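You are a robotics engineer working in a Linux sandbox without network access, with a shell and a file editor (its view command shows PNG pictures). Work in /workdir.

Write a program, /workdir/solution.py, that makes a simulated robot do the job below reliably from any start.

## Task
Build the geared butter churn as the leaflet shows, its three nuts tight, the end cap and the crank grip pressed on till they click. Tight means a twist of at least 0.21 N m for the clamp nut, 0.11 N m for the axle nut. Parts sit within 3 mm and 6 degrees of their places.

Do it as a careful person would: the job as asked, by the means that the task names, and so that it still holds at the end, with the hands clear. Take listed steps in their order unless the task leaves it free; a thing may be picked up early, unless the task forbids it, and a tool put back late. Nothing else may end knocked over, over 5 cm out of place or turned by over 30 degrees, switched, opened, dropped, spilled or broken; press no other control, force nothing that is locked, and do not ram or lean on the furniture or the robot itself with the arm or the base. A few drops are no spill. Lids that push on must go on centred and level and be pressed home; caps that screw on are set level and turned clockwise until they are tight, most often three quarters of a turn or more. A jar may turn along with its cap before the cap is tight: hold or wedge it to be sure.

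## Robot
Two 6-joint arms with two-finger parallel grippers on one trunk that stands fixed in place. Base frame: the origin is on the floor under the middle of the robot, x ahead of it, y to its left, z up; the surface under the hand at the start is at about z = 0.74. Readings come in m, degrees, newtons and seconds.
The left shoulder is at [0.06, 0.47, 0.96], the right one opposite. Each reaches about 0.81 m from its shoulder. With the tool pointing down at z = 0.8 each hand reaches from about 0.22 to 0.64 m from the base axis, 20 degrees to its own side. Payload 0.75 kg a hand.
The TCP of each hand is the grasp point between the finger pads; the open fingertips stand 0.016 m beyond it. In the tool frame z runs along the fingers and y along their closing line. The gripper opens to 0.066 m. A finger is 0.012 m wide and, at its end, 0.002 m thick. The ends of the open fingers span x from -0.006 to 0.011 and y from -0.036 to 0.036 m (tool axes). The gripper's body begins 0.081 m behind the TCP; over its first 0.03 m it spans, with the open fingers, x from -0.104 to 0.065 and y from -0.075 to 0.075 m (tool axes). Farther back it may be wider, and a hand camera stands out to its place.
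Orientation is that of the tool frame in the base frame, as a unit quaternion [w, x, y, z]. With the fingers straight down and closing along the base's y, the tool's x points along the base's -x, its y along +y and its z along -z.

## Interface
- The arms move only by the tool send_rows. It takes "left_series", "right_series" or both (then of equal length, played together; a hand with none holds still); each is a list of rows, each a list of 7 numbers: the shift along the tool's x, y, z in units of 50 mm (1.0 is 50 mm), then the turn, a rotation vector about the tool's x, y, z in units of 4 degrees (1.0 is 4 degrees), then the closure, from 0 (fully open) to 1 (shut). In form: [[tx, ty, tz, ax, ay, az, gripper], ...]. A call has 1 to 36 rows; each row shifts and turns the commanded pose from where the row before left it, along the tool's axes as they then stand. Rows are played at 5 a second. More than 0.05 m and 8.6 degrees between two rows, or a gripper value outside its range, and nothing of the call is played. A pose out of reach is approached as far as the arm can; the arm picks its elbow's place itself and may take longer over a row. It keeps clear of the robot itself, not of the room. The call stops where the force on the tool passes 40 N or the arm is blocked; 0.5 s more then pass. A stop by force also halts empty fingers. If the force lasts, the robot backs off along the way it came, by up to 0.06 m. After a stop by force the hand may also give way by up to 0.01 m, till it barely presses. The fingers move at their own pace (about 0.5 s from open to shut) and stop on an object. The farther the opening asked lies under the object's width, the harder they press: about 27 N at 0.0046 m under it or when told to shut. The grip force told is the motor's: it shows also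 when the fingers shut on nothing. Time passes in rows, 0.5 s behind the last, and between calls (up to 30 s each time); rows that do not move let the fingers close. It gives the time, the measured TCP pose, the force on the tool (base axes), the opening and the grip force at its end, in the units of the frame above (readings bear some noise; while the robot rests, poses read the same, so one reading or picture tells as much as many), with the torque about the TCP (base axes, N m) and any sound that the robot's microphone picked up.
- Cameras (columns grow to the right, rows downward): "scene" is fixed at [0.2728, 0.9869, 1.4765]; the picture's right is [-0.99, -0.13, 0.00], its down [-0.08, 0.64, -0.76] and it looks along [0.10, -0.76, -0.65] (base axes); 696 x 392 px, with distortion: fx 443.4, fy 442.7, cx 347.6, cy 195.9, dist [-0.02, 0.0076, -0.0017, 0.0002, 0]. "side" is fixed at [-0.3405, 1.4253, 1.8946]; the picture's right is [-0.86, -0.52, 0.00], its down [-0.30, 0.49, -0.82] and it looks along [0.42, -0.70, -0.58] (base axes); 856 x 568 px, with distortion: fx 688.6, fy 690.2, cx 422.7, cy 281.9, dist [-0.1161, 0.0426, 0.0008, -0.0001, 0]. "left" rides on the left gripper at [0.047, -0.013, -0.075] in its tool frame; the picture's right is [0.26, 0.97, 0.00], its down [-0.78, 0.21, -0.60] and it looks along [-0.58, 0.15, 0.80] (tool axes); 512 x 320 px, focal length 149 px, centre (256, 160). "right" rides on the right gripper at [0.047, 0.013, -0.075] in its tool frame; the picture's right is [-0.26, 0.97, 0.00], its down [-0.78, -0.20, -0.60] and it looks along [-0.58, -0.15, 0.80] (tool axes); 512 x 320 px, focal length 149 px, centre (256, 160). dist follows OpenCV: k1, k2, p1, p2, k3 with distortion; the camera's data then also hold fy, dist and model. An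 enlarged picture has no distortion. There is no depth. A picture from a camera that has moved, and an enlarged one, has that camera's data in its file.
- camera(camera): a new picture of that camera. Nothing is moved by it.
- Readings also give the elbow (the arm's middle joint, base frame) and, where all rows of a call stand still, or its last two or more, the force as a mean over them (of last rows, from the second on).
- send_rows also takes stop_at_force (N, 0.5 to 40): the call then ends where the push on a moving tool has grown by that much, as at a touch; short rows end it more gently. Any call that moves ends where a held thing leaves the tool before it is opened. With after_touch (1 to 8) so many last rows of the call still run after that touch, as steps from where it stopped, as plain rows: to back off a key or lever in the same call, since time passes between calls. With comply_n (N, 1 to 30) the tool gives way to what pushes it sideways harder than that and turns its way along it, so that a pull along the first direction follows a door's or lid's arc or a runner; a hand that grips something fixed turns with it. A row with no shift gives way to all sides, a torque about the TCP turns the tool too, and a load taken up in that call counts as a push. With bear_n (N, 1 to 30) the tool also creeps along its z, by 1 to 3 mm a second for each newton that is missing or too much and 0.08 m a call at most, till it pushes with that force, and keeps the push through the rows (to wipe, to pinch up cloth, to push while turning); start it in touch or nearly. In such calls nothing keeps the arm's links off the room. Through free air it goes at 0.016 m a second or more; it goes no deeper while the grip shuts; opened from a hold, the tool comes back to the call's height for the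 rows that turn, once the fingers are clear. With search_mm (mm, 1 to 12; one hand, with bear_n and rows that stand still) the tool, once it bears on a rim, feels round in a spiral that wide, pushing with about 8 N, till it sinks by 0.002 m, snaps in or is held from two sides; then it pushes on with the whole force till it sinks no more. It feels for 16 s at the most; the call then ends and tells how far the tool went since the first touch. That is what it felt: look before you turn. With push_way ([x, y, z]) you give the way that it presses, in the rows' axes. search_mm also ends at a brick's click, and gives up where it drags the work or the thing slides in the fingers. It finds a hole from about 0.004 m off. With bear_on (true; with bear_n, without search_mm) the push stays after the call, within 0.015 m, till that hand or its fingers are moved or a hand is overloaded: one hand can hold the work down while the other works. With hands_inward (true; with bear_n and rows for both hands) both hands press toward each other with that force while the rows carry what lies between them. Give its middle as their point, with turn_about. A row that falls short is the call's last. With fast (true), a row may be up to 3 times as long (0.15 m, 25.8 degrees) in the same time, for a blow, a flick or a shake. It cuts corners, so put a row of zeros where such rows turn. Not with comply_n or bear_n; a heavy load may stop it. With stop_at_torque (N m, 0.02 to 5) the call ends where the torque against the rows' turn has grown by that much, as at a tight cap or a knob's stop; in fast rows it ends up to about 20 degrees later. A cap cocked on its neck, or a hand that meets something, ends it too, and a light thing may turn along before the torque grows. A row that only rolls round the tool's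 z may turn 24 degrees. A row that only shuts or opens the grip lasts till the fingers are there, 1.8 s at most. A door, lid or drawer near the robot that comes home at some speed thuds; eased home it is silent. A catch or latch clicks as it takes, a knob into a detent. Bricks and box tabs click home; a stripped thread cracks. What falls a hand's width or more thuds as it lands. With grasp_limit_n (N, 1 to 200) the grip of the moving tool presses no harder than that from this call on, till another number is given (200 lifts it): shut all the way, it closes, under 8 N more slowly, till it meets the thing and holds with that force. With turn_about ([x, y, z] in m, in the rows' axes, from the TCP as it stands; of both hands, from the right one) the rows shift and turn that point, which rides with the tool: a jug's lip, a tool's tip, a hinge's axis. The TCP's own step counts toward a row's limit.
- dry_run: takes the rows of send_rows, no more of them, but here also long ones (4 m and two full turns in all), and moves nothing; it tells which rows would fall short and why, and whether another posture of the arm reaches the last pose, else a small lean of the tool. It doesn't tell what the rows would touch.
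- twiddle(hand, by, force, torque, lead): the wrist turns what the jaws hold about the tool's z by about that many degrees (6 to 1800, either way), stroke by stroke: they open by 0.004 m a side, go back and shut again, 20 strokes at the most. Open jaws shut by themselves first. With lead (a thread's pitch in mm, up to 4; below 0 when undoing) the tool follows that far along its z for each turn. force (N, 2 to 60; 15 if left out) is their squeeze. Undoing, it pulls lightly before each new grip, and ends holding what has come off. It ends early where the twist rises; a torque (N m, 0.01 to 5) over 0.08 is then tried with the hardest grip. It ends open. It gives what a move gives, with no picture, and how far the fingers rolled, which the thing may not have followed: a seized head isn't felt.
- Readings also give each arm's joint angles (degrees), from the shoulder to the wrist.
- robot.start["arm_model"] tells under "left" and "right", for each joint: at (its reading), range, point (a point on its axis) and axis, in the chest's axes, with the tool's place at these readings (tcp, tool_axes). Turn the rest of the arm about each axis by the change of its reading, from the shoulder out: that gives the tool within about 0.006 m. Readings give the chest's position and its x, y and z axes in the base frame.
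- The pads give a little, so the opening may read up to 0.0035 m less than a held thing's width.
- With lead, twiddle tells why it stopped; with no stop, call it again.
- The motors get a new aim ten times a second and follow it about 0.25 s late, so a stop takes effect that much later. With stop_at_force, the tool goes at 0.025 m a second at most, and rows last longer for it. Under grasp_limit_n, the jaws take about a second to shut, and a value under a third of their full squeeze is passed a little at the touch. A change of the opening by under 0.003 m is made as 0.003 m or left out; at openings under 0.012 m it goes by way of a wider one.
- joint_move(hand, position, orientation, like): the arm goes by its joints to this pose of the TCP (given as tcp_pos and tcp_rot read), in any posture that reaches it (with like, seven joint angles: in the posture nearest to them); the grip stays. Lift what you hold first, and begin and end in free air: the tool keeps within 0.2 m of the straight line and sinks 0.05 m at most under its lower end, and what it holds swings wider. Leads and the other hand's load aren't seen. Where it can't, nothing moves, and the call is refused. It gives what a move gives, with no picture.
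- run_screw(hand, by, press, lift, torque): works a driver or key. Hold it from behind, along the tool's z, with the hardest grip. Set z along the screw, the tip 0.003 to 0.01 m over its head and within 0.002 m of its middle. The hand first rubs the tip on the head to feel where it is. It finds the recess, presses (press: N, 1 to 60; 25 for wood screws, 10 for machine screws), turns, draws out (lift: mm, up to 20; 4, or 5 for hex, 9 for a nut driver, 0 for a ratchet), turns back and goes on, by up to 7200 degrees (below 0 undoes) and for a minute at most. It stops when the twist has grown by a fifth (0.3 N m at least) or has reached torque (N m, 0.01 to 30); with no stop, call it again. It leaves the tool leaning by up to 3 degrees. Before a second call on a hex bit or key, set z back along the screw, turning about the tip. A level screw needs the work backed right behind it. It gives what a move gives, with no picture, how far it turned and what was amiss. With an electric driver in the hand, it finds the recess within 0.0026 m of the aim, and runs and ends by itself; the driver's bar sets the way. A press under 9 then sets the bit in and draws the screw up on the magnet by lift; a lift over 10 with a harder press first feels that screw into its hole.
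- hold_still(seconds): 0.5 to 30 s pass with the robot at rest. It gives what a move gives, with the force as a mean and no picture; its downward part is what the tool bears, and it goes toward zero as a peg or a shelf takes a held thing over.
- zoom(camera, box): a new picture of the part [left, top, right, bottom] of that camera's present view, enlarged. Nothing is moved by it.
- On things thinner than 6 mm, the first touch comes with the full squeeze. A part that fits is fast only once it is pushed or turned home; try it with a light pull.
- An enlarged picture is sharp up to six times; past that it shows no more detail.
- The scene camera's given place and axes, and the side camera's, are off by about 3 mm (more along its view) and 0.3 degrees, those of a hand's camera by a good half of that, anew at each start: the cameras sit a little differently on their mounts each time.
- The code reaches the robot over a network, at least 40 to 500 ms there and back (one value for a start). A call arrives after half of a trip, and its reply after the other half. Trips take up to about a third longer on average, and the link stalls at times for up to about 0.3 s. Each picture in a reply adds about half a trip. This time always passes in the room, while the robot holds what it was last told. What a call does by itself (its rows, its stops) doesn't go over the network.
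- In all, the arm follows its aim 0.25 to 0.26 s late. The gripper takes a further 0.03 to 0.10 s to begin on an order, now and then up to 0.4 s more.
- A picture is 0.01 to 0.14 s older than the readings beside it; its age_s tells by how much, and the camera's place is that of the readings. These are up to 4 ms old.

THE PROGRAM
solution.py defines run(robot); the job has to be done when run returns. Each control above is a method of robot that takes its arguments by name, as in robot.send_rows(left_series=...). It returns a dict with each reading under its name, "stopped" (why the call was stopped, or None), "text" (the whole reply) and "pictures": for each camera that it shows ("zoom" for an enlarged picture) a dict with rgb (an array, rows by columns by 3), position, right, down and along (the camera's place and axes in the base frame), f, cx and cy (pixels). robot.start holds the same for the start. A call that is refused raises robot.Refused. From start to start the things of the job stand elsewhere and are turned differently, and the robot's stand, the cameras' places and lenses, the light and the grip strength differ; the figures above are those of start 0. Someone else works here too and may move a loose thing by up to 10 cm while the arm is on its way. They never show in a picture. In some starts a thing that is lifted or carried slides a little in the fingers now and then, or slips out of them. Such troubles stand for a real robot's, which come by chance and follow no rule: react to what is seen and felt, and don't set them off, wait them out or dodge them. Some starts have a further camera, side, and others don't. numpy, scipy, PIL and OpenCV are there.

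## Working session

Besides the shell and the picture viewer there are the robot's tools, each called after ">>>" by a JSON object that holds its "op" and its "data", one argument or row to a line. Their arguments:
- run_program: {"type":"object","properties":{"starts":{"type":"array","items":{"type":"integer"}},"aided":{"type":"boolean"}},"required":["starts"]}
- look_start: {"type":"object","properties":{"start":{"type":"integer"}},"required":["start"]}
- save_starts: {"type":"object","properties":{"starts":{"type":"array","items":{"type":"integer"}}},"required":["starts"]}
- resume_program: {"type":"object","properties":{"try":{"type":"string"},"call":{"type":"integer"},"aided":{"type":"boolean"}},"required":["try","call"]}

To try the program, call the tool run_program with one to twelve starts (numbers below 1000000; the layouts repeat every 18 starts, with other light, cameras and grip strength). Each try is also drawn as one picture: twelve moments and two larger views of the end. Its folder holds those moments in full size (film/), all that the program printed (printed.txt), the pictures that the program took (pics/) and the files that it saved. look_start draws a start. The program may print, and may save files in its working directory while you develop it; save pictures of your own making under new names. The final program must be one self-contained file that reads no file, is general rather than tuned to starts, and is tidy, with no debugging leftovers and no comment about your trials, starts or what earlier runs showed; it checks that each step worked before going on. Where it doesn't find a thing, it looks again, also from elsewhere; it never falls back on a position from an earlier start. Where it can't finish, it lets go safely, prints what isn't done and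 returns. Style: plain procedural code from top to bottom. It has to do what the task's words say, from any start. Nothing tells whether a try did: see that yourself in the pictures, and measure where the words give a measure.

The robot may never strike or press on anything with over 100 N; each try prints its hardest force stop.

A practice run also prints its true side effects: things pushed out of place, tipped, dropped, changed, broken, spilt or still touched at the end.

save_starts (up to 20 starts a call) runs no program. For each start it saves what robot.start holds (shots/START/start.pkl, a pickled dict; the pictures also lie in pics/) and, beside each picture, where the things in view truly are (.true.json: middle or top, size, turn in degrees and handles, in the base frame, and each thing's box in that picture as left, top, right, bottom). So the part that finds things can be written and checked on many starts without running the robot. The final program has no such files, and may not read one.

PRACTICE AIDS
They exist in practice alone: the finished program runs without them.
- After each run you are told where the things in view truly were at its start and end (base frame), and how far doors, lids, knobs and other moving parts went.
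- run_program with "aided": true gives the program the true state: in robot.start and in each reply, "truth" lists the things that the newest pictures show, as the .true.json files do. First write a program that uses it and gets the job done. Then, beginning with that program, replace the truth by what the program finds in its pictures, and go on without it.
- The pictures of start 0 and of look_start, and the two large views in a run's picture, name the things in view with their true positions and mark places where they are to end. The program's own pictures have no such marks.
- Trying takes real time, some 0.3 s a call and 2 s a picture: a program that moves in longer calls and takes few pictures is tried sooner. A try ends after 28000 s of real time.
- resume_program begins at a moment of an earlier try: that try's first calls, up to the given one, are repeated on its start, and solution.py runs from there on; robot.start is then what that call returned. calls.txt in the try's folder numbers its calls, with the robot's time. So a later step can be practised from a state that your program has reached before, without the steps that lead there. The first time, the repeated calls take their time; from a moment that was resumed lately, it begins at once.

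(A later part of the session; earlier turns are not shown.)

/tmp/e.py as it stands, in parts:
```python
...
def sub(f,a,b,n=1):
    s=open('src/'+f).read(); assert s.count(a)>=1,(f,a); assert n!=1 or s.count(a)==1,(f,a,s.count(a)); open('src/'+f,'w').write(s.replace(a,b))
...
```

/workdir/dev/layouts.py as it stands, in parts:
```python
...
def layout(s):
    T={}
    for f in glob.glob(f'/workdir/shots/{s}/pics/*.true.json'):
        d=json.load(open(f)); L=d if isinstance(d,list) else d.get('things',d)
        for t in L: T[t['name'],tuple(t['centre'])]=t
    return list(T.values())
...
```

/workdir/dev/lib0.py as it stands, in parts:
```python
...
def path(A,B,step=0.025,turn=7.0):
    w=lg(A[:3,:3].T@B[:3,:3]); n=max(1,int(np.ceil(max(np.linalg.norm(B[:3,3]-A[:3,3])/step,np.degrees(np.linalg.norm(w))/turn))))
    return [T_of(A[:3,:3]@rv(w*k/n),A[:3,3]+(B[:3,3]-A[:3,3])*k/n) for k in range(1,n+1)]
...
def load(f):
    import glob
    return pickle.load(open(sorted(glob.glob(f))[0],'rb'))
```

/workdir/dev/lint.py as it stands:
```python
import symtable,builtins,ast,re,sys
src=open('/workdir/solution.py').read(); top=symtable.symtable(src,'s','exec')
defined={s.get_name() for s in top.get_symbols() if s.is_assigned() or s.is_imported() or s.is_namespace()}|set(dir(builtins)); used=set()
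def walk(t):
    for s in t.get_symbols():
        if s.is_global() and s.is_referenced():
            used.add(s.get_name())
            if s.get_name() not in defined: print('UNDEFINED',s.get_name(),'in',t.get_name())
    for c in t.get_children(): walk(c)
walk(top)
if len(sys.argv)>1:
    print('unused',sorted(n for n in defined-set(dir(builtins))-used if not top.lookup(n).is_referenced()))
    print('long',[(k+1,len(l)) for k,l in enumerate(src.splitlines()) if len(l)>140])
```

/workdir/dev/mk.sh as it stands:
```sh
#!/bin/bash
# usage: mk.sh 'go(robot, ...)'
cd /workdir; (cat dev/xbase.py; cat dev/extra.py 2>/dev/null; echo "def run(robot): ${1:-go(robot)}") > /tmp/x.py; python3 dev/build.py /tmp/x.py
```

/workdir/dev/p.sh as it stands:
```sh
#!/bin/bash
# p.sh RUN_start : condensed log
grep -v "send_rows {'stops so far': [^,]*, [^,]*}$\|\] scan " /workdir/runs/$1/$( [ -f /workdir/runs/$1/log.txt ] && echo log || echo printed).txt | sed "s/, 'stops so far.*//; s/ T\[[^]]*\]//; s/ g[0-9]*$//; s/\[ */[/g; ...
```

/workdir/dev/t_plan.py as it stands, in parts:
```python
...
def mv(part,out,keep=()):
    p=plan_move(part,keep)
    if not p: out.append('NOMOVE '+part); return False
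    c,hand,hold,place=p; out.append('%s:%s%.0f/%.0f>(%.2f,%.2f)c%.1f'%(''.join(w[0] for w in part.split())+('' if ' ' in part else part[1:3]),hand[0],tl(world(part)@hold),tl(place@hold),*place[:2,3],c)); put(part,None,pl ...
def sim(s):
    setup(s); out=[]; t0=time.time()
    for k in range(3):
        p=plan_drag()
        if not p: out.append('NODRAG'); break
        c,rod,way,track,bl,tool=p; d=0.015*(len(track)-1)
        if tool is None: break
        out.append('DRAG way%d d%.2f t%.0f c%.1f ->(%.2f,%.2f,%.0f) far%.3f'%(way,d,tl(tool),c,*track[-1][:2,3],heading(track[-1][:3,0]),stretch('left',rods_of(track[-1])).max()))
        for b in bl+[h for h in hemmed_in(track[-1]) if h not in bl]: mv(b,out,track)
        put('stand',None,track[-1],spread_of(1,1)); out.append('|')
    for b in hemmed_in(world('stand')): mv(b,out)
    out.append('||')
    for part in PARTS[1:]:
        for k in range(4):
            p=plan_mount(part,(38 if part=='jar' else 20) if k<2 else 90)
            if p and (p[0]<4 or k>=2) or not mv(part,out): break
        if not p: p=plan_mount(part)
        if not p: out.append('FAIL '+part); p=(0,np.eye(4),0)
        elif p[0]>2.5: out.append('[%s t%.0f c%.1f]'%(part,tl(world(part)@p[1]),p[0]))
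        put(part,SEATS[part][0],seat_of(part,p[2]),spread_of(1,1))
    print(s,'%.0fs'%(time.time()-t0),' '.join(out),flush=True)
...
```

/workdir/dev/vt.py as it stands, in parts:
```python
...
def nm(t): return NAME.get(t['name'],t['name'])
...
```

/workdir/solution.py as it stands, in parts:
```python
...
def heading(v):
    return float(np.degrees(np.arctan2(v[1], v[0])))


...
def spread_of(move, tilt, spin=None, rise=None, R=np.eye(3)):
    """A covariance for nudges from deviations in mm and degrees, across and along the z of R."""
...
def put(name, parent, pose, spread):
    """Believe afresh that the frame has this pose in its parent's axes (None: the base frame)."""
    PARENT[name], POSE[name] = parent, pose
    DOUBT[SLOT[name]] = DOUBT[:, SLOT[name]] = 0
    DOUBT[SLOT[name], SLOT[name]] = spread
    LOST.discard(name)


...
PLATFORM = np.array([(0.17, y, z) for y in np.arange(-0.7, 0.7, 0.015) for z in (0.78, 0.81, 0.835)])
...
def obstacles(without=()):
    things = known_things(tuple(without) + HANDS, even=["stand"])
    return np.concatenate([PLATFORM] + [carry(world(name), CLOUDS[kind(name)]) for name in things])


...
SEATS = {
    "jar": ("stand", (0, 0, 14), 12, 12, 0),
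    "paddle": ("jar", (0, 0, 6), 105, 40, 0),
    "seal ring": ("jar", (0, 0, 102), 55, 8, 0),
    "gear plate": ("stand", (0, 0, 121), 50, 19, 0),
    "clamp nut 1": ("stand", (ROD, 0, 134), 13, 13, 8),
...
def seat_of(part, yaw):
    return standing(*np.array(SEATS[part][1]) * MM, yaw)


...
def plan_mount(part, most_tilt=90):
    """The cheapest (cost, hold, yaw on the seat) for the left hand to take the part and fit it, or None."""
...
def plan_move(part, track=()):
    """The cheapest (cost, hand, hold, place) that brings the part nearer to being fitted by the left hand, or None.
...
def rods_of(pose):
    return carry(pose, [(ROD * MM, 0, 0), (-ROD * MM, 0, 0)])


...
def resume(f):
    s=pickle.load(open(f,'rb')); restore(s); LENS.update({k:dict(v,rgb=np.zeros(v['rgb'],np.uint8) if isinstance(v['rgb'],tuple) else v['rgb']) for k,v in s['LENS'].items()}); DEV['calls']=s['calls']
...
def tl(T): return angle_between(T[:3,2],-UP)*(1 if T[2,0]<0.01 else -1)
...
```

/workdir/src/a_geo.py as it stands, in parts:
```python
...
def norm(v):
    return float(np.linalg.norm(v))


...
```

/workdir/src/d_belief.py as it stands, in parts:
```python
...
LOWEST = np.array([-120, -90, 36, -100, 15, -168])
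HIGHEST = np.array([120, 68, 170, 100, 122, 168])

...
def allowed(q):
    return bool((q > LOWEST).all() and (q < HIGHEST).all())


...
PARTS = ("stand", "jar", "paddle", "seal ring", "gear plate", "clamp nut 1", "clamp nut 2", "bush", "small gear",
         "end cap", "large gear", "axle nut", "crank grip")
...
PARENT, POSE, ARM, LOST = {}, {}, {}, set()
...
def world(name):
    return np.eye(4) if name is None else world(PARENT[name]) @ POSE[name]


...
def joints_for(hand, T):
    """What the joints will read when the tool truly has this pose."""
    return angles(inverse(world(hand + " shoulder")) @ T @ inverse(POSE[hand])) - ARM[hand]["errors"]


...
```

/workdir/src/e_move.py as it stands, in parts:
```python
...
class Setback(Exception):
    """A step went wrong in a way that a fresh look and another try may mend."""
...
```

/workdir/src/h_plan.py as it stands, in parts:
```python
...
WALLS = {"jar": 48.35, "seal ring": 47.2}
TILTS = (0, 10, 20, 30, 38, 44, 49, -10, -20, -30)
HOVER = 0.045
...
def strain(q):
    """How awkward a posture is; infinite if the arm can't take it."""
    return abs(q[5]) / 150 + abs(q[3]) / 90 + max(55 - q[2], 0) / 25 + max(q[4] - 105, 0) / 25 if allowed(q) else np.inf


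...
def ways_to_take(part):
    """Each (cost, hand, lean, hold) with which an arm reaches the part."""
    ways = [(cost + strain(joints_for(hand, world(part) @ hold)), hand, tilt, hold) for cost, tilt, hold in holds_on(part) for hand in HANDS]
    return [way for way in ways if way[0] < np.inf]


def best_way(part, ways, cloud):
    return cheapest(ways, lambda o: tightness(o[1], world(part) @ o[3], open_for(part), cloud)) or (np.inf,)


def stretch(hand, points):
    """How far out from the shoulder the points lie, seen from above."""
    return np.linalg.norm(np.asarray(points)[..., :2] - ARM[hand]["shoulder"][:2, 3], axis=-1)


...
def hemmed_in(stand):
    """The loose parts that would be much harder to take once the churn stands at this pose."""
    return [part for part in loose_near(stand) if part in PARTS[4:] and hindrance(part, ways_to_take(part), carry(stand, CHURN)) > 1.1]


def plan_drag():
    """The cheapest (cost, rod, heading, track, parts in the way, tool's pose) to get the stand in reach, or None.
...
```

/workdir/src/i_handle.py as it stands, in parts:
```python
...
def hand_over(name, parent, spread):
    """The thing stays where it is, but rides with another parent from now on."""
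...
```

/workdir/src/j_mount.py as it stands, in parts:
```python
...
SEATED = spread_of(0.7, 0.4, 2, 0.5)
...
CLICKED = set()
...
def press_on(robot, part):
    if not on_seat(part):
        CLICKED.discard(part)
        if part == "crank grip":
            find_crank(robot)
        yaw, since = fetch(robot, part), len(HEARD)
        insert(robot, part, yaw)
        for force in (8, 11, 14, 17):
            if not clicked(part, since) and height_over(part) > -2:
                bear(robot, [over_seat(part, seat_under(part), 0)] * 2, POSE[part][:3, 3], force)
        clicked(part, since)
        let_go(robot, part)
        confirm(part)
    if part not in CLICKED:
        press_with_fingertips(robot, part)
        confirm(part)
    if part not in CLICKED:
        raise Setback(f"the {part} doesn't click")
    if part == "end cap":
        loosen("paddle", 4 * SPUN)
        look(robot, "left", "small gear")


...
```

```bash
cd /workdir; python3 - <<'E'
import pickle,glob,json,numpy as np
s=pickle.load(open('shots/0/start.pkl','rb'))
print(s['arm_model']['left']['range'])
E
cat dev/layouts.py | head -30; cat /tmp/e.py
cd dev; python3 - <<'E'
from layouts import *
for s in range(18):
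    out=[]
    for t in layout(s):
        n=nm(t); c=np.array(t['centre'][:2]); l=norm(c-(0.06,0.47)); r=norm(c-(0.06,-0.47))
        if min(l,r)>0.64 and 'leaf' not in n: out.append('%s(%.2f,%.2f) %.0f'%(n,*c,1e3*min(l,r)))
    print(s,'; '.join(out))
E
```

```text
[[-175.0, 175.0], [-104.0, 70.0], [0.0, 0.0], [2.0, 178.0], [-175.0, 175.0], [-105.0, 126.0], [-175.0, 175.0]]
from vt import *
def layout(s):
    T={}
    for f in glob.glob(f'/workdir/shots/{s}/pics/*.true.json'):
        d=json.load(open(f)); L=d if isinstance(d,list) else d.get('things',d)
        for t in L: T[t['name'],tuple(t['centre'])]=t
    return list(T.values())
if __name__=='__main__':
    ims=[]; COL={BLUE:(60,100,200),STEEL:(90,90,90),GLASS:(150,220,200),WOOD:(200,150,80),ORANGE:(240,110,40),BRASS:(170,130,0),GREEN:(0,180,60),WHITE:(255,255,255),RED:(220,0,0),BLACK:(0,0,0)}
    for s in range(18):
        im=np.full((215,380,3),205,np.uint8); k=280; px=lambda p:np.c_[(0.72-p[:,1])*k,(0.92-p[:,0])*k].astype(np.int32)
        for sh in lib0.SH.values():
            for r in (0.5,0.6): cv2.circle(im,tuple(int(v) for v in px(sh[None])[0]),int(r*k),(160,160,160),1)
        for t in layout(s):
            if nm(t) in SHAPES:
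                sh=placed(SHAPES[nm(t)],truth_pose(t))
                if nm(t)=='jar': cv2.circle(im,tuple(int(v) for v in px(np.array([t['centre']]))[0]),int(.05*k),COL[GLASS],-1)
                for tri in sh['tris']: cv2.fillConvexPoly(im,px(tri),COL[sh['colour'][0]])
            else:
                if s<2: print(t)
                c=np.array([(1,1,0),(-1,1,0),(-1,-1,0),(1,-1,0)])*t['size']/2@about_z(t['yaw']).T+t['centre']; cv2.polylines(im,[px(c)],True,(120,0,120))
        ims.append(label(im,str(s))); im[-1]=0; im[:,-1]=0
    sheet(ims,'/tmp/a.png',4)
import re
def sub(f,a,b,n=1):
    s=open('src/'+f).read(); assert s.count(a)>=1,(f,a); assert n!=1 or s.count(a)==1,(f,a,s.count(a)); open('src/'+f,'w').write(s.replace(a,b))
def cut(f,first,nxt,new):
    s=open('src/'+f).read(); i=s.index(first); j=s.index(nxt,i) if nxt else len(s); open('src/'+f,'w').write(s[:i]+new+s[j:])
0 gear plate(0.54,0.03) 651
1 stand(0.57,0.07) 644
2 clamp nut(0.57,0.05) 660; clamp nut(0.62,0.12) 664
3 
4 clamp nut(0.65,0.10) 699
5 
6 bush(0.63,0.03) 724; clamp nut(0.63,-0.07) 701
7 jar(0.73,0.16) 736
8 jar(0.60,0.09) 659
9 stand(0.58,0.06) 662; jar(0.68,0.26) 651
10 jar(0.66,0.11) 699
11 stand(0.58,0.09) 643
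12 
13 
14 stand(0.59,0.05) 680
15 small gear(0.62,0.11) 662; end cap(0.67,0.13) 699
16 
17 clamp nut(0.67,0.12) 705; axle nut(0.66,0.06) 725
```

```bash
cd /workdir; grep -h "took" runs/03[2-4]*/printed.txt | sed 's/\[[0-9]* [0-9]*s\] //; s/  */ /g' | awk '{t=0; for(i=1;i<=NF;i++) if($i=="tilt") t=$(i+1); if (t>28||t<-28) print}' | cut -c1-110 | head -50
python3 - <<'E'
import pickle,glob,numpy as np
np.set_printoptions(precision=1,suppress=True)
rows=[]
for f in glob.glob('runs/034_start2[2367]/cp/[0-9]*.pkl'):
    s=pickle.load(open(f,'rb'))
    for h,a in s['ARM'].items():
        if a['joints'][1]>55: rows.append((round(a['joints'][1],1),f[5:],h,a['joints'],a['bias'],a['errors']))
rows.sort(key=lambda r:-r[0])
for r in rows[:12]: print(*r[1:])
E
```

```text
took right gear plate tilt 30 in hand [-1.7 -0.5 0.3 -0.5 0.4 -0.9] w21.2
took left clamp nut 1 tilt 30 in hand [ 0.3 0. -1.4 -0.5 -0. 0.3] w26.7
took left clamp nut 2 tilt 38 in hand [-0.2 0.1 -0. -0.2 -0. 0.3] w26.5
took left crank grip tilt -41 in hand [ 0.6 -0. -0.5 0.5 -0.3 0. ] w21.1
took right crank grip tilt 42 in hand [-1. 0.1 -1.6 -0.1 -0.6 -0.3] w21.0
took right clamp nut 2 tilt 43 in hand [ 0.5 -0.1 1.1 0.7 -0.3 -0.4] w27.0
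took left crank grip tilt 44 in hand [ 0. 0.4 -0.2 0.2 0. -1.3] w20.9
took left crank grip tilt 43 in hand [ 0.5 -0.6 0.4 -0.7 0.3 2. ] w20.7
took left crank grip tilt 43 in hand [-1.5 -0.7 -2.3 0.4 -0.6 1.1] w21.1
034_start23/cp/1136.pkl left [-53.8  67.2  31.7  -3.5 101.4   1.1] [-0.  -1.2  1.9 -0.3 -0.8  0. ] [-0.3 -0.3 -0.2  2.  -0.8  1.3]
034_start27/cp/1221.pkl left [ -70.9   65.2   49.3   44.3   69.5 -101.3] [ 0.   0.2 -0.2 -0.   0.   0.2] [ 0.1 -0.   0.2  2.2  0.9 -5.3]
034_start27/cp/1194.pkl left [-70.9  64.   50.9  45.2  67.6 -99.2] [-0.2 -1.6  2.4  0.3 -1.1 -1.1] [ 0.1 -0.   0.2  2.2  0.9 -5.3]
034_start27/cp/110.pkl left [-41.2  63.8  38.   34.8  62.1 -68.9] [-0.1 -0.6  0.3  0.4 -0.3 -0.3] [ 0.1 -0.  -0.2  2.2  1.  -5. ]
034_start27/cp/1224.pkl left [-70.9  63.6  50.1  43.9  70.4 -99.9] [ 0.  -0.5 -0.2 -0.1  0.2  0.1] [ 0.1 -0.   0.2  2.2  0.9 -5.3]
034_start22/cp/116.pkl left [-32.5  63.6  50.    3.1  28.9  -7.4] [-0.  -0.4  0.1 -0.1 -0.6  0.3] [-0.6  0.1 -0.2  2.1 -0.3 -0.8]
034_start26/cp/1148.pkl left [ 14.2  63.5  52.6 -41.6  86.3 124.2] [-0.  -0.4  0.6  0.1 -0.   0.1] [-0.9 -0.7  0.3  1.8 -1.3  1.6]
034_start22/cp/817.pkl left [-56.7  62.7  43.   -1.   74.4  -6.3] [ 0.2 -0.6  1.4 -0.3 -1.2  0. ] [-0.4 -0.1 -0.1  1.6 -0.  -0.4]
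034_start26/cp/840.pkl left [-68.4  62.5  44.4  -1.9  54.4  -0.5] [-0.  -1.1  1.1 -0.7 -0.8  0.2] [-1.  -0.6  0.4  1.8 -1.5  1.5]
034_start27/cp/144.pkl left [-2.9 62.4 44.5 -2.5 62.3  3.2] [-0.2 -0.6  0.5  0.8 -0.7 -0. ] [ 0.1  0.  -0.3  2.2  1.1 -5. ]
034_start22/cp/119.pkl left [-32.5  62.3  50.6   2.3  29.7  -6.6] [-0.1 -1.2  0.2  0.5 -0.4 -0.3] [-0.6  0.1 -0.2  2.1 -0.3 -0.8]
034_start27/cp/1214.pkl left [-70.9  62.2  49.8  43.7  71.3 -99.3] [ 0.  -0.2  0.1 -0.  -0.1  0.3] [ 0.1 -0.   0.2  2.2  0.9 -5.3]
```

```bash
cd /workdir; cp -r src bak/src_ctx7; python3 - <<'E'
exec(open('/tmp/e.py').read())
sub('d_belief.py','HIGHEST = np.array([120, 68, 170','HIGHEST = np.array([120, 70.3, 170')
sub('h_plan.py','TILTS = (0, 10, 20, 30, 38, 44, 49, -10, -20, -30)','TILTS = (0, 10, 20, 30, 38, 44, 49, 52, -10, -20, -30)')
sub('h_plan.py','''    return abs(q[5]) / 150 + abs(q[3]) / 90 + max(55 - q[2], 0) / 25 + max(q[4] - 105, 0) / 25 if allowed(q) else np.inf
''','''    cramp = max(q[1] - 67, 0) / 3 + max(55 - q[2], 0) / 25 + max(q[4] - 105, 0) / 25
    return abs(q[5]) / 150 + abs(q[3]) / 90 + cramp if allowed(q) else np.inf
''')
E
dev/mk.sh; cat > /tmp/t24.py <<'E'
import os; os.makedirs('/tmp/fake',exist_ok=True); os.chdir('/tmp/fake')
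exec(open('/workdir/solution.py').read()); resume('/workdir/runs/034_start24/cp/step0.pkl')
for p in PARTS: print(p,(world(p)[:2,3]*1e3).round(),(stretch('left',world(p)[:3,3])*1e3).round(),(stretch('right',world(p)[:3,3])*1e3).round())
print(POSE['left shoulder'][:3,3]-ARM['left']['shoulder'][:3,3],POSE['right shoulder'][:3,3]-ARM['right']['shoulder'][:3,3],ARM['left']['errors'])
w=ways_to_take('bush'); print([(round(c,1),h,t,round(heading(-(world('bush')@hold)[:3,0])),joints_for(h,world('bush')@hold).round(1)) for c,h,t,hold in w])
print(best_way('bush',w,PLATFORM)[:3],best_way('bush',w,obstacles(['bush']))[:3])
p=plan_drag(); print(p[:3],p[4],hemmed_in(p[3][-1]))
E
python3 /tmp/t24.py
```

```text
2259 lines
stand [505. -18.] 661.0 634.0
jar [601. 224.] 594.0 880.0
paddle [440. 454.] 380.0 999.0
seal ring [450. 315.] 419.0 877.0
gear plate [ 518. -248.] 852.0 509.0
clamp nut 1 [291. -42.] 562.0 486.0
clamp nut 2 [638. -67.] 788.0 704.0
bush [639.  29.] 728.0 764.0
small gear [355. -87.] 630.0 483.0
end cap [326.  36.] 509.0 571.0
large gear [ 356. -230.] 760.0 381.0
axle nut [ 283. -323.] 824.0 267.0
crank grip [ 327. -410.] 920.0 274.0
[-0.01 -0.    0.  ] [ 0.   -0.01 -0.  ] [ 2.51  0.09 -0.04 -4.69 -1.98 -2.23]
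[(np.float64(3.1), 'left', 49, -44, array([-37.7,  68.2,  45.7, -16.7,  20.4,  28.3])), (np.float64(3.0), 'left', 52, -44, array([-37.6,  67.4,  49.4, -27. ,  15.4,  38.5])), (np.float64(3.3), 'left', 49, -29, array([-41.8,  68.4,  45.4,  29. ,  21.2, -27.8])), (np.float64(3.2), 'left', 52, -29, array([-41.9,  67.5,  49. ,  39.8,  16.4, -38.7]))]
(np.float64(3.6182534455975697), 'left', 49) (inf,)
(np.float64(6.0790539343640955), 1, 120) ['seal ring'] ['bush']
```

```bash
cd /workdir; cat > dev/t_cp.py <<'E'
# plan simulation from a checkpoint
import os,sys; os.makedirs('/tmp/fake',exist_ok=True); F=[os.path.abspath(f) for f in sys.argv[1:]]; os.chdir('/tmp/fake')
exec(open('/workdir/solution.py').read())
def mv(part,out,keep=()):
    p=plan_move(part,keep)
    if not p: out.append('NOMOVE '+part); return False
    c,hand,hold,place=p; out.append('%s:%s%.0f/%.0f>(%.2f,%.2f)c%.1f'%(part,hand[0],tl(world(part)@hold),tl(place@hold),*place[:2,3],c)); put(part,None,place,spread_of(1,1)); return True
for f in F:
    resume(f); out=[]; t0=time.time()
    for k in range(4):
        p=plan_drag()
        if not p: out.append('NODRAG'); break
        c,rod,way,track,bl,tool=p; d=0.015*(len(track)-1)
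        for b in bl+[h for h in hemmed_in(track[-1]) if h not in bl]: mv(b,out,track)
        if tool is None: break
        out.append('DRAG way%d d%.2f t%.0f c%.1f ->(%.2f,%.2f,%.0f) far%.3f'%(way,d,tl(tool),c,*track[-1][:2,3],heading(track[-1][:3,0]),stretch('left',rods_of(track[-1])).max()))
        put('stand',None,track[-1],spread_of(1,1)); out.append('|')
    out.append('||')
    for part in PARTS[1:]:
        for k in range(4):
            p=plan_mount(part,(38 if part=='jar' else 20) if k<2 else 90)
            if p and (p[0]<4 or k>=2) or not mv(part,out): break
        if not p: p=plan_mount(part)
        if not p: out.append('FAIL '+part); p=(0,np.eye(4),0)
        elif p[0]>2.5: out.append('[%s t%.0f c%.1f]'%(part,tl(world(part)@p[1]),p[0]))
        put(part,SEATS[part][0],seat_of(part,p[2]),spread_of(1,1))
    print('%.0fs'%(time.time()-t0),' '.join(out),flush=True)
E
python3 dev/t_cp.py runs/034_start24/cp/step0.pkl
```

```text
10s seal ring:l0/0>(0.58,0.44)c0.4 NOMOVE bush DRAG way120 d0.22 t30 c6.1 ->(0.42,0.18,-67) far0.523 | bush:l49/49>(0.52,0.54)c7.2 || gear plate:r0/0>(0.34,-0.02)c2.0 clamp nut 2:r38/38>(0.38,0.02)c4.7 large gear:r0/0>(0.32,-0.00)c0.7 axle nut:r0/0>(0.32,0.02)c0.8 crank grip:r-40/47>(0.34,0.02)c4.8
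```

```bash
cd /workdir; for r in 033_start19 033_start20 033_start21 034_start22 034_start23 034_start26 034_start27; do echo == $r; dev/p.sh $r 150 | grep -B3 -A3 -i "left the tool\|isn't in the fingers" | head -24; done
```

```text
== 033_start19
== 033_start20
[524 655s] run down clamp nut 1 1.5
9 8 9 6 8 10 7 7 7 21 21 22 27 29 31 29 32 33 30 33 34 39 33 34 36 35 39 31 35 37 36 34 38 33 36 38 39 38 32 38 41 39 [591 712s] seated clamp nut 1 [0
[591 712s] STEP 8 clamp nut 2 real 982
[603 730s] send_rows {'stopped': 'stopped in row 12 (left hand): the held thing left the tool; the commanded '}
[603 730s] run down clamp nut 2 0.3
14 11 14 16 16 17 6 14 26 [635 766s] seated clamp nut 2 [0.4 0.5 0.3] 0.5 deg LOST err [-40. -4. -2.] yaw 6/-76 tilt 0/0
Setback: the clamp nut 2 isn't seen on its thread
== 033_start21
[887 1447s] took left large gear tilt 20 in hand [1.6 0.2 1.5 -0.3 0.6 0.1] w20.9
[897 1464s] set down large gear [3.1 0.9 -0. 0. -0. -1.3] [583. 381.] err [5. 1. -0.] yaw -141/-141 tilt 0/0
[912 1487s] took left large gear tilt 1 in hand [0.4 0.1 -0.9 -0.1 0.1 -0. ] w21.1
[913 1491s] send_rows {'stopped': 'stopped in row 5 (left hand): the held thing left the tool; the commanded p'
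Setback: stopped in row 5 (left hand): the held thing left the tool; the commanded pose is now the measured one
Not done: the large gear on the axle
Not done: the axle nut on and tight
Not done: the crank grip clicked on
== 034_start22
== 034_start23
[1088 1626s] took right crank grip tilt 42 in hand [-1. 0.1 -1.6 -0.1 -0.6 -0.3] w21.0
[1098 1649s] set down crank grip [1.3 1.9 0. 0. -0. -0.9] [341. 42.] err [0. 3. 0.] yaw 170/-69 tilt 0/0
[1111 1678s] took left crank grip tilt 1 in hand [0.5 0.3 -1.2 -0.5 -0.1 1.5] w21.3
Setback: the crank grip isn't in the fingers as it should be
[1123 1694s] RECOVER
[1139 1722s] set down crank grip [1.7 -3.9 -0. 0. 0. -0.6] [362. 36.] err [1. 4. -0.] yaw 151/-86 tilt 0/0
[1155 1750s] took left crank grip tilt 1 in hand [0.1 0.1 -0.7 -0.3 -0.1 1.3] w21.3
== 034_start26
Setback: the crank grip isn't where it was set down
[1073 1354s] RECOVER
[1098 1388s] took left crank grip tilt 20 in hand [-0.1 0. -0.6 -0.8 -0. 0.3] w21.2
[1099 1392s] send_rows {'stopped': 'stopped in row 12 (left hand): the held thing left the tool; the commanded '}
Setback: stopped in row 12 (left hand): the held thing left the tool; the commanded pose is now the measured one
[1099 1392s] RECOVER
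[1130 1438s] took left crank grip tilt 1 in hand [0.1 0.6 -1.8 0.1 0.1 0.9] w21.2
[1139 1452s] set down crank grip [2.6 0.1 -0.5 -0.3 0.6 0. ] [578. 417.] err [3. -9. -1.] yaw 167/158 tilt 87/86
[1151 1479s] took left crank grip tilt 43 in hand [0.5 -0.6 0.4 -0.7 0.3 2. ] w20.7
[1160 1494s] set down crank grip [2.3 -0.7 -0. 0. -0. -1.3] [442. 459.] err [2. -8. -0.] yaw -136/-159 tilt 0/0
[1171 1508s] took left crank grip tilt 0 in hand [-0.4 -0.2 -0.2 0.1 -0.3 -0.1] w21.2
Setback: the crank grip isn't in the fingers as it should be
[1183 1521s] RECOVER
[1197 1540s] set down crank grip [-0.2 -1.3 -0. 0. -0. 0. ] [380. 379.] err [2. -7. -0.] yaw -162/177 tilt 0/0
[1213 1564s] took left crank grip tilt 1 in hand [-0.5 0. -0.9 -0.2 -0.3 0.4] w21.2
Setback: the crank grip isn't in the fingers as it should be
[1225 1576s] RECOVER
[1240 1596s] set down crank grip [4.2 -1. -0. 0. -0. 0.6] [404. 399.] err [1. -7. -0.] yaw -160/179 tilt 0/0
[1257 1621s] took left crank grip tilt 0 in hand [0.3 -0.2 0.6 0.2 -0.1 -0.1] w21.2
Setback: the crank grip isn't in the fingers as it should be
[1269 1633s] RECOVER
[1284 1652s] set down crank grip [5. -5. -0. 0. 0. 0.8] [425. 395.] err [-0. -7. -0.] yaw -161/178 tilt 0/0
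[1304 1680s] took left crank grip tilt 0 in hand [1.6 -0. -0.7 -0.1 0.2 1. ] w21.2
Setback: the crank grip isn't in the fingers as it should be
== 034_start27
36 37 [1149 1855s] seated axle nut [0.2 -0.1 1.6] 0.3 deg err [7. 3. -1.] yaw 37/-77 tilt 0/0
[1149 1855s] STEP 14 crank grip real 2461
[1172 1897s] took right crank grip tilt -1 in hand [-0.4 -0.7 -1.1 -0.3 -0.6 0.8] w21.4
[1173 1901s] send_rows {'stopped': 'stopped in row 8 (right hand): the held thing left the tool; the commanded '}
Setback: stopped in row 8 (right hand): the held thing left the tool; the commanded pose is now the measured one
[1173 1901s] RECOVER
[1196 1950s] send_rows {'stopped': 'stopped in row 4 (left hand): the held thing left the tool; the commanded p'}
Setback: stopped in row 4 (left hand): the held thing left the tool; the commanded pose is now the measured one
[1196 1950s] RECOVER
[1224 2002s] took left crank grip tilt 43 in hand [-1.5 -0.7 -2.3 0.4 -0.6 1.1] w21.1
[1233 2021s] set down crank grip [0.2 -0.4 -0. -0. -0. -0.1] [340. 180.] err [8. 2. -0.] yaw -178/13 tilt 0/0
[1247 2044s] took left crank grip tilt 1 in hand [0.6 -0.1 0.5 -0. -0.1 0.8] w21.4
Setback: the crank grip isn't in the fingers as it should be
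[1259 2062s] RECOVER
[1274 2091s] set down crank grip [3. 2. -0. -0. -0. -0.8] [423. 242.] err [7. 2. -0.] yaw 174/3 tilt 0/0
[1290 2121s] took left crank grip tilt 0 in hand [0.6 -0.1 -1. -0.1 -0.1 0.9] w21.4
Setback: the crank grip isn't in the fingers as it should be
[1302 2138s] RECOVER
[1317 2165s] set down crank grip [2.7 -1.3 -0. 0. 0. -1.9] [363. 319.] err [6. 3. -0.] yaw 173/12 tilt 0/0
[1336 2199s] took left crank grip tilt 0 in hand [0.8 -0.2 0.2 0.2 0.1 0.3] w21.1
```

```bash
cd /workdir; python3 - <<'E'
exec(open('/tmp/e.py').read())
sub('j_mount.py','''    if part not in CLICKED:
        raise Setback(f"the {part} doesn't click")
''','''    if part not in CLICKED:
        hand_over(part, None, SEATED)
        raise Setback(f"the {part} doesn't click, so it has to be set on afresh")
''')
E
dev/mk.sh; python3 dev/lint.py; timeout 500 python3 dev/fake.py 1 | tail -3; tail -5 /tmp/fake/log.txt | cut -c1-200
```

```text
2260 lines
real 28; 4x the crank grip doesn't click, so it has to be set on afresh
[1550 2049s] lower crank grip from 16.5 [-1.2  0.7 -3.1 -0.1  0.5  0.2] F[0, 0, 0] T[0, 0, 0.4] w7.5 g0
[1553 2053s] seated crank grip [-0.   0.   1.5] 0.0 deg  err [ 33. 702. 166.] yaw 32/51 tilt 0/87
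[1562 2064s] send_rows {'heard': 'snap'}
[1562 2064s]   bear 8 z 954.0 F[0, 0, 0] T[0, 0, 0.4] w7.5 g0
[1565 2068s] seated crank grip [-0.   0.   1.5] 0.0 deg  err [ 33. 702. 166.] yaw 32/51 tilt 0/87
```

>>> {"op": "run_program", "data": {
  "starts": [28,29,30,31,32,33],
  "aided": true
}}

```text
start 28: the program ran to its end; ended at 1574 s after 1133 calls; force stops 0; side effects: none; picture: runs/035_start28/film.png
truly, at the start (base frame, m): churn stand middle [0.475, -0.039, 0.814], turned -91.0 degrees; churn jar middle [0.658, 0.109, 0.795], turned 27.0 degrees; churn paddle middle [0.63, 0.286, 0.816], turned -15.0 degrees; seal ring middle [0.385, 0.177, 0.746], turned -59.0 degrees; gear plate middle [0.549, -0.295, 0.771], turned -11.0 degrees; shaft bush middle [0.35, 0.042, 0.748], turned -127.0 degrees; small gear middle [0.371, -0.079, 0.749], turned 71.0 degrees; large gear middle [0.392, -0.192, 0.754], turned -17.0 degrees; clamp nut middle [0.477, 0.305, 0.748], turned -136.0 degrees; clamp nut middle [0.297, -0.298, 0.748], turned -14.0 degrees; axle nut middle [0.299, -0.055, 0.748], turned 18.0 degrees; end cap middle [0.308, 0.409, 0.747], turned 39.0 degrees; crank grip middle [0.385, -0.341, 0.751], turned -174.0 degrees
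truly, at the end (base frame, m): churn stand middle [0.421, 0.161, 0.814], turned -75.0 degrees; churn jar middle [0.421, 0.162, 0.809], turned 36.0 degrees; churn paddle middle [0.421, 0.161, 0.836], turned -50.0 degrees; seal ring middle [0.421, 0.162, 0.862], turned -75.0 degrees; gear plate middle [0.415, 0.16, 0.892], turned 104.0 degrees; shaft bush middle [0.422, 0.161, 0.876], turned -105.0 degrees; small gear middle [0.422, 0.161, 0.893], turned 128.0 degrees; large gear middle [0.373, 0.149, 0.898], turned 102.0 degrees; clamp nut middle [0.403, 0.23, 0.882], turned 114.0 degrees; clamp nut middle [0.439, 0.091, 0.882], turned -19.0 degrees; axle nut middle [0.372, 0.149, 0.921], turned 51.0 degrees; end cap middle [0.422, 0.161, 0.911], turned 19.0 degrees; crank grip middle [0.346, 0.143, 0.916], turned 6.0 degrees
real 2042;

start 29: the program ran to its end; ended at 1099 s after 647 calls; force stops 0; side effects: none; picture: runs/035_start29/film.png
truly, at the start (base frame, m): churn stand middle [0.576, 0.087, 0.814], turned -96.0 degrees; churn jar middle [0.358, 0.401, 0.795], turned -71.0 degrees; churn paddle middle [0.622, 0.362, 0.816], turned -86.0 degrees; seal ring middle [0.325, 0.235, 0.746], turned -75.0 degrees; gear plate middle [0.531, -0.152, 0.771], turned -75.0 degrees; shaft bush middle [0.41, -0.072, 0.748], turned 26.0 degrees; small gear middle [0.456, 0.062, 0.749], turned 108.0 degrees; large gear middle [0.283, -0.045, 0.754], turned 168.0 degrees; clamp nut middle [0.267, 0.037, 0.748], turned 37.0 degrees; clamp nut middle [0.394, 0.038, 0.748], turned 116.0 degrees; axle nut middle [0.598, -0.354, 0.748], turned 156.0 degrees; end cap middle [0.334, 0.101, 0.747], turned -112.0 degrees; crank grip middle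 [0.363, -0.199, 0.751], turned -109.0 degrees
truly, at the end (base frame, m): churn stand middle [0.5, 0.29, 0.814], turned -66.0 degrees; churn jar middle [0.5, 0.289, 0.809], turned -82.0 degrees; churn paddle middle [0.5, 0.289, 0.836], turned -96.0 degrees; seal ring middle [0.5, 0.289, 0.862], turned 43.0 degrees; gear plate middle [0.326, 0.147, 0.775], turned -115.0 degrees; shaft bush middle [0.41, -0.072, 0.748], turned 26.0 degrees; small gear middle [0.456, 0.062, 0.749], turned 108.0 degrees; large gear middle [0.283, -0.045, 0.754], turned 168.0 degrees; clamp nut middle [0.267, 0.037, 0.748], turned 37.0 degrees; clamp nut middle [0.394, 0.038, 0.748], turned 116.0 degrees; axle nut middle [0.598, -0.354, 0.748], turned 156.0 degrees; end cap middle [0.334, 0.099, 0.747], turned -112.0 degrees; crank grip middle [0.363, -0.199, 0.751], turned -109.0 degrees
real 1289; 1x the gear plate isn't where it was set down; 3x the gear plate isn't to be seen; 1x Not done: the gear plate on the rods; 1x Not done: the first clamp nut on its rod; 1x Not done: the second clamp nut on its rod; 1x Not done: the first clamp nut tight; 1x Not done: the second clamp nut tight; 1x Not done: the bush in the plate; 1x Not done: the small gear on the shaft

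start 30: the program ran to its end; ended at 1484 s after 1150 calls; force stops 0; side effects: none; picture: runs/035_start30/film.png
truly, at the start (base frame, m): churn stand middle [0.566, 0.186, 0.814], turned -2.0 degrees; churn jar middle [0.673, 0.355, 0.795], turned -4.0 degrees; churn paddle middle [0.454, 0.517, 0.816], turned 81.0 degrees; seal ring middle [0.353, 0.316, 0.746], turned 68.0 degrees; gear plate middle [0.536, -0.142, 0.771], turned -171.0 degrees; shaft bush middle [0.51, 0.371, 0.748], turned -41.0 degrees; small gear middle [0.395, 0.052, 0.749], turned 36.0 degrees; large gear middle [0.332, -0.067, 0.754], turned -3.0 degrees; clamp nut middle [0.485, -0.018, 0.748], turned -86.0 degrees; clamp nut middle [0.27, -0.179, 0.748], turned 36.0 degrees; axle nut middle [0.457, 0.05, 0.748], turned 8.0 degrees; end cap middle [0.375, 0.103, 0.747], turned -61.0 degrees; crank grip middle [0.476, -0.265, 0.751], turned 47.0 degrees
truly, at the end (base frame, m): churn stand middle [0.415, 0.17, 0.814], turned 7.0 degrees; churn jar middle [0.415, 0.17, 0.809], turned 25.0 degrees; churn paddle middle [0.415, 0.17, 0.836], turned 25.0 degrees; seal ring middle [0.415, 0.169, 0.862], turned 95.0 degrees; gear plate middle [0.414, 0.177, 0.892], turned 6.0 degrees; shaft bush middle [0.414, 0.17, 0.876], turned -84.0 degrees; small gear middle [0.414, 0.17, 0.893], turned 25.0 degrees; large gear middle [0.409, 0.22, 0.898], turned 29.0 degrees; clamp nut middle [0.487, 0.179, 0.882], turned -128.0 degrees; clamp nut middle [0.344, 0.162, 0.882], turned -99.0 degrees; axle nut middle [0.409, 0.221, 0.921], turned 18.0 degrees; end cap middle [0.414, 0.17, 0.911], turned -37.0 degrees; crank grip middle [0.396, 0.244, 0.916], turned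 -23.0 degrees
real 1918; 1x the seal ring isn't where it was

start 31: the program ran to its end; ended at 1543 s after 1197 calls; force stops 0; side effects: none; picture: runs/035_start31/film.png
truly, at the start (base frame, m): churn stand middle [0.456, 0.006, 0.814], turned -83.0 degrees; churn jar middle [0.555, 0.184, 0.795], turned -17.0 degrees; churn paddle middle [0.433, 0.309, 0.816], turned -169.0 degrees; seal ring middle [0.297, 0.412, 0.746], turned -87.0 degrees; gear plate middle [0.465, -0.209, 0.771], turned 37.0 degrees; shaft bush middle [0.255, -0.075, 0.748], turned -31.0 degrees; small gear middle [0.33, 0.134, 0.749], turned -22.0 degrees; large gear middle [0.268, -0.383, 0.754], turned -145.0 degrees; clamp nut middle [0.233, -0.22, 0.748], turned 88.0 degrees; clamp nut middle [0.319, 0.03, 0.748], turned -46.0 degrees; axle nut middle [0.415, -0.361, 0.748], turned 168.0 degrees; end cap middle [0.559, 0.304, 0.747], turned 5.0 degrees; crank grip middle [0.478, -0.478, 0.751], turned 108.0 degrees
truly, at the end (base frame, m): churn stand middle [0.452, 0.204, 0.814], turned -89.0 degrees; churn jar middle [0.451, 0.204, 0.809], turned -46.0 degrees; churn paddle middle [0.451, 0.204, 0.836], turned 170.0 degrees; seal ring middle [0.451, 0.204, 0.862], turned -98.0 degrees; gear plate middle [0.444, 0.204, 0.892], turned 91.0 degrees; shaft bush middle [0.451, 0.204, 0.876], turned -65.0 degrees; small gear middle [0.451, 0.204, 0.893], turned -11.0 degrees; large gear middle [0.4, 0.203, 0.898], turned 25.0 degrees; clamp nut middle [0.45, 0.276, 0.882], turned -81.0 degrees; clamp nut middle [0.453, 0.132, 0.882], turned -94.0 degrees; axle nut middle [0.4, 0.203, 0.921], turned -113.0 degrees; end cap middle [0.451, 0.204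, 0.911], turned 68.0 degrees; crank grip middle [0.389, 0.227, 0.916], turned -79.0 degrees
real 2021; 1x the clamp nut 2 isn't where it was

start 32: the program ran to its end; ended at 1664 s after 1194 calls; force stops 0; side effects: none; picture: runs/035_start32/film.png
truly, at the start (base frame, m): churn stand middle [0.595, 0.051, 0.814], turned 76.0 degrees; churn jar middle [0.572, 0.491, 0.795], turned 177.0 degrees; churn paddle middle [0.404, 0.558, 0.816], turned 47.0 degrees; seal ring middle [0.423, 0.342, 0.746], turned -130.0 degrees; gear plate middle [0.577, -0.157, 0.771], turned -92.0 degrees; shaft bush middle [0.66, 0.376, 0.748], turned -129.0 degrees; small gear middle [0.385, 0.112, 0.749], turned -106.0 degrees; large gear middle [0.449, -0.356, 0.754], turned 87.0 degrees; clamp nut middle [0.43, -0.007, 0.748], turned -25.0 degrees; clamp nut middle [0.417, -0.081, 0.748], turned 136.0 degrees; axle nut middle [0.443, -0.152, 0.748], turned 87.0 degrees; end cap middle [0.355, 0.198, 0.747], turned -125.0 degrees; crank grip middle [0.354, -0.182, 0.751], turned -174.0 degrees
truly, at the end (base frame, m): churn stand middle [0.557, 0.39, 0.814], turned 98.0 degrees; churn jar middle [0.557, 0.39, 0.809], turned 139.0 degrees; churn paddle middle [0.558, 0.39, 0.836], turned 17.0 degrees; seal ring middle [0.557, 0.39, 0.862], turned -53.0 degrees; gear plate middle [0.551, 0.39, 0.892], turned 98.0 degrees; shaft bush middle [0.558, 0.39, 0.876], turned -124.0 degrees; small gear middle [0.558, 0.39, 0.893], turned -74.0 degrees; large gear middle [0.508, 0.384, 0.898], turned 114.0 degrees; clamp nut middle [0.547, 0.462, 0.882], turned 8.0 degrees; clamp nut middle [0.567, 0.319, 0.882], turned 113.0 degrees; axle nut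 middle [0.507, 0.384, 0.921], turned -179.0 degrees; end cap middle [0.558, 0.39, 0.911], turned -88.0 degrees; crank grip middle [0.483, 0.373, 0.916], turned 20.0 degrees
real 2136;

start 33: the program ran to its end; ended at 1844 s after 1559 calls; force stops 0; side effects: none; picture: runs/035_start33/film.png
truly, at the start (base frame, m): churn stand middle [0.466, 0.015, 0.814], turned 92.0 degrees; churn jar middle [0.492, 0.197, 0.795], turned 121.0 degrees; churn paddle middle [0.534, 0.403, 0.816], turned -178.0 degrees; seal ring middle [0.382, 0.356, 0.746], turned -62.0 degrees; gear plate middle [0.542, -0.185, 0.771], turned 0.0 degrees; shaft bush middle [0.34, 0.246, 0.748], turned 158.0 degrees; small gear middle [0.618, 0.114, 0.749], turned -29.0 degrees; large gear middle [0.374, -0.239, 0.754], turned 19.0 degrees; clamp nut middle [0.302, 0.042, 0.748], turned -169.0 degrees; clamp nut middle [0.435, -0.334, 0.748], turned -30.0 degrees; axle nut middle [0.362, -0.391, 0.748], turned 18.0 degrees; end cap middle [0.669, 0.126, 0.747], turned 105.0 degrees; crank grip middle [0.27, -0.045, 0.751], turned -156.0 degrees
truly, at the end (base frame, m): churn stand middle [0.443, 0.194, 0.814], turned 100.0 degrees; churn jar middle [0.443, 0.195, 0.809], turned 125.0 degrees; churn paddle middle [0.443, 0.194, 0.836], turned 165.0 degrees; seal ring middle [0.443, 0.194, 0.862], turned -123.0 degrees; gear plate middle [0.435, 0.193, 0.892], turned 100.0 degrees; shaft bush middle [0.443, 0.194, 0.876], turned -170.0 degrees; small gear middle [0.443, 0.194, 0.893], turned -5.0 degrees; large gear middle [0.393, 0.185, 0.898], turned 60.0 degrees; clamp nut middle [0.43, 0.265, 0.882], turned 133.0 degrees; clamp nut middle [0.456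, 0.124, 0.882], turned -86.0 degrees; axle nut middle [0.392, 0.185, 0.921], turned 96.0 degrees; end cap middle [0.443, 0.194, 0.911], turned -1.0 degrees; crank grip middle [0.369, 0.199, 0.916], turned -148.0 degrees
real 2360; 1x stopped in row 3 (left hand): the held thing left the tool; the comman; 1x the large gear lies otherwise than it seemed; 1x the crank grip doesn't go on; 1x stopped in row 6 (left hand): the held thing left the tool; the comman
```

```bash
cd /workdir; dev/p.sh 035_start29 170 | head -50; grep -n "truth gear plate\|identify.*gear plate" runs/035_start29/v.txt | cut -c1-220 | head -20
```

```text
[60 73s] surveyed []
[60 73s] STEP 0 real 123
[94 127s] dragged 120 225 mm [1.6 3.3 0.1 0. 0. 3.1] [495. 287.] err [-5. -3. -3.] yaw 114/-66 tilt 0/0
[94 127s] STEP 1 jar real 169
[107 144s] took left jar tilt 0 in hand [1.9 0.8 0.9 -0.2 -0.2 1. ] w2.9
[122 164s] lower jar from 12.0 [0.9 -0.3 -0.8 0.1 -0.1 0. ] F[-10.8, 3.7, -1.1] w2.9
[126 168s] seated jar [-0. -0.2 -0.4] 0.2 deg err [-6. -3. -3.] yaw -5/-82 tilt 0/0
[126 168s] STEP 2 paddle real 208
[137 182s] took left paddle tilt 9 in hand [0.8 0.9 0.4 -0.4 -0.2 0.2] w6.7
[159 208s] lower paddle from 40.0 [1.8 -0.6 0.1 -0. -0.3 -0.1] F[1.7, 0.0, 7.7] w6.7
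[163 212s] seated paddle [0.2 -0.1 -0. ] 0.2 deg err [-6. -3. -3.] yaw -6/-96 tilt 0/0
[163 212s] STEP 3 seal ring real 252
[178 233s] took left seal ring tilt 0 in hand [1.9 -0.1 1.1 0. 0.1 -0.1] w8.4
[194 254s] lower seal ring from 8.0 [-0.6 -0.6 1.2 0.3 0.2 0.1] F[-2.9, 2.1, 2.8] w8.4
[198 258s] seated seal ring [-0.6 -0.4 0.3] 0.1 deg err [-5. -3. -2.] yaw 115/43 tilt 0/0
[198 258s] STEP 4 gear plate real 300
[213 283s] took right gear plate tilt 30 in hand [-0.1 -0.1 -1. -0.1 0.5 -0.1] w21.2
Setback: the gear plate isn't where it was set down
[222 299s] RECOVER
Setback: the gear plate isn't to be seen
[367 584s] RECOVER
Setback: the gear plate isn't to be seen
[504 836s] RECOVER
Setback: the gear plate isn't to be seen
Not done: the gear plate on the rods
Not done: the first clamp nut on its rod
Not done: the second clamp nut on its rod
Not done: the first clamp nut tight
Not done: the second clamp nut tight
Not done: the bush in the plate
Not done: the small gear on the shaft
Not done: the end cap clicked on
Not done: the large gear on the axle
Not done: the axle nut on and tight
Not done: the crank grip clicked on
3:[3 0s] identify scene gear plate [564. 153.] False  5 9 10 8 8 7 10 9 8 7 10 8 9 9 9 10 11 8 5 6 5 8 10 10 10 4 3 5 6 6 8 8 6 5 6 6
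25:[24 0s] identify side gear plate [ 522. -147.] err [-3.  1.  0.] yaw -75/-75 tilt 0/0  28 29 24 20 52 52 52 23 24 29 30 25 22 69 70 70 25 22 11 12 12 12 22 18 22 12 10 9 12 10 6 19 21 21 10 11
120:[227 306s] identify scene gear plate [318. 150.] False  36 36 16 15 14 14 14 13 27 26 27 13 14 15 14 14 14 36 22 22 12 18 19 18 15 13 25 25 25 11 17 18 19 7 8 22
122:[229 306s] identify side gear plate [318. 153.] False  29 29 10 12 13 13 8 9 23 23 23 10 11 13 14 14 13 30 24 23 12 12 16 15 14 13 22 26 25 15 13 14 14 11 9 26
123:[230 306s] identify side gear plate [312.  90.] False  19 16 5 7 7 9 8 7 12 7 4 4 5 6 4 3 3 8 3 6 4 3 6 7 3 3 7 3 6 5 4 8 2 4 5 5
132:[242 335s] identify left gear plate [366. 159.] False  6 10 11 9 8 9 10 9 6 7 24 14 10 10 10 13 13 11 8 11 10 8 10 10 10 7 7 7 9 9 7 8 7 6 6 7
134:[244 335s] identify scene gear plate [318. 150.] False  35 35 15 15 17 13 13 12 22 25 25 13 13 14 14 14 14 35 22 22 7 18 19 19 15 15 25 25 25 11 16 19 18 6 8 22
136:[246 335s] identify side gear plate [318. 153.] False  30 29 10 12 13 13 10 9 23 23 23 10 12 14 13 15 13 29 23 23 12 12 17 15 14 13 25 25 24 15 13 14 14 12 9 26
137:[247 335s] identify side gear plate [312.  90.] False  19 14 7 7 6 9 8 7 12 7 3 5 5 6 4 3 8 8 3 4 4 4 6 4 2 3 8 3 6 4 5 9 6 4 5 5
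148:[261 368s] identify right gear plate [333. 153.] False  32 25 6 10 16 7 11 10 25 33 33 10 17 18 17 16 18 31 12 7 9 7 10 9 8 6 16 16 6 10 5 6 5 8 10 9
150:[263 368s] identify scene gear plate [318. 150.] False  36 36 16 15 17 13 14 13 23 26 25 13 14 14 14 14 14 36 24 22 12 18 18 19 16 13 25 25 25 11 17 18 18 7 8 22
152:[265 368s] identify side gear plate [318. 153.] False  29 29 10 12 13 14 10 8 23 22 23 10 12 14 14 15 13 29 23 23 12 14 16 15 15 13 25 22 25 15 13 15 14 12 8 26
153:[266 368s] identify side gear plate [312.  90.] False  19 14 5 7 6 9 7 7 12 10 3 6 6 6 4 4 8 8 3 4 4 3 6 5 3 3 8 3 6 5 4 9 3 3 5 4
164:[280 403s] identify scene gear plate [318. 150.] False  35 35 16 15 17 14 13 13 25 25 24 13 14 14 14 14 13 36 23 22 7 18 19 19 16 15 25 25 25 11 17 19 18 7 8 22
166:[282 403s] identify side gear plate [318. 153.] False  29 29 9 11 13 14 10 8 23 23 23 10 11 14 13 14 13 29 24 23 12 14 16 15 14 14 25 22 22 15 14 14 14 12 13 26
167:[283 403s] identify side gear plate [312.  90.] False  19 14 6 7 6 9 8 7 12 6 3 5 5 3 4 3 8 8 3 4 4 3 6 4 3 5 7 3 6 5 4 9 7 3 5 6
170:[288 428s] identify scene gear plate [318. 150.] False  35 35 16 15 17 13 13 13 25 25 24 13 14 14 14 14 14 36 23 22 12 18 20 20 16 13 25 25 25 12 17 19 18 7 8 22
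172:[290 428s] identify side gear plate [318. 153.] False  29 29 9 12 13 14 10 7 23 23 23 10 12 14 13 14 13 29 23 23 12 13 17 15 14 13 25 25 22 15 14 14 14 12 9 26
173:[291 428s] identify side gear plate [312.  90.] False  19 14 6 7 6 9 8 7 12 10 3 5 5 3 4 3 3 8 3 4 4 3 6 4 3 6 8 3 6 5 4 9 7 4 5 4
180:[300 448s] identify scene gear plate [318. 150.] False  36 36 16 15 14 13 13 13 22 25 25 13 14 14 14 14 13 32 24 22 11 18 19 18 15 11 25 25 25 11 16 19 18 7 8 22
```

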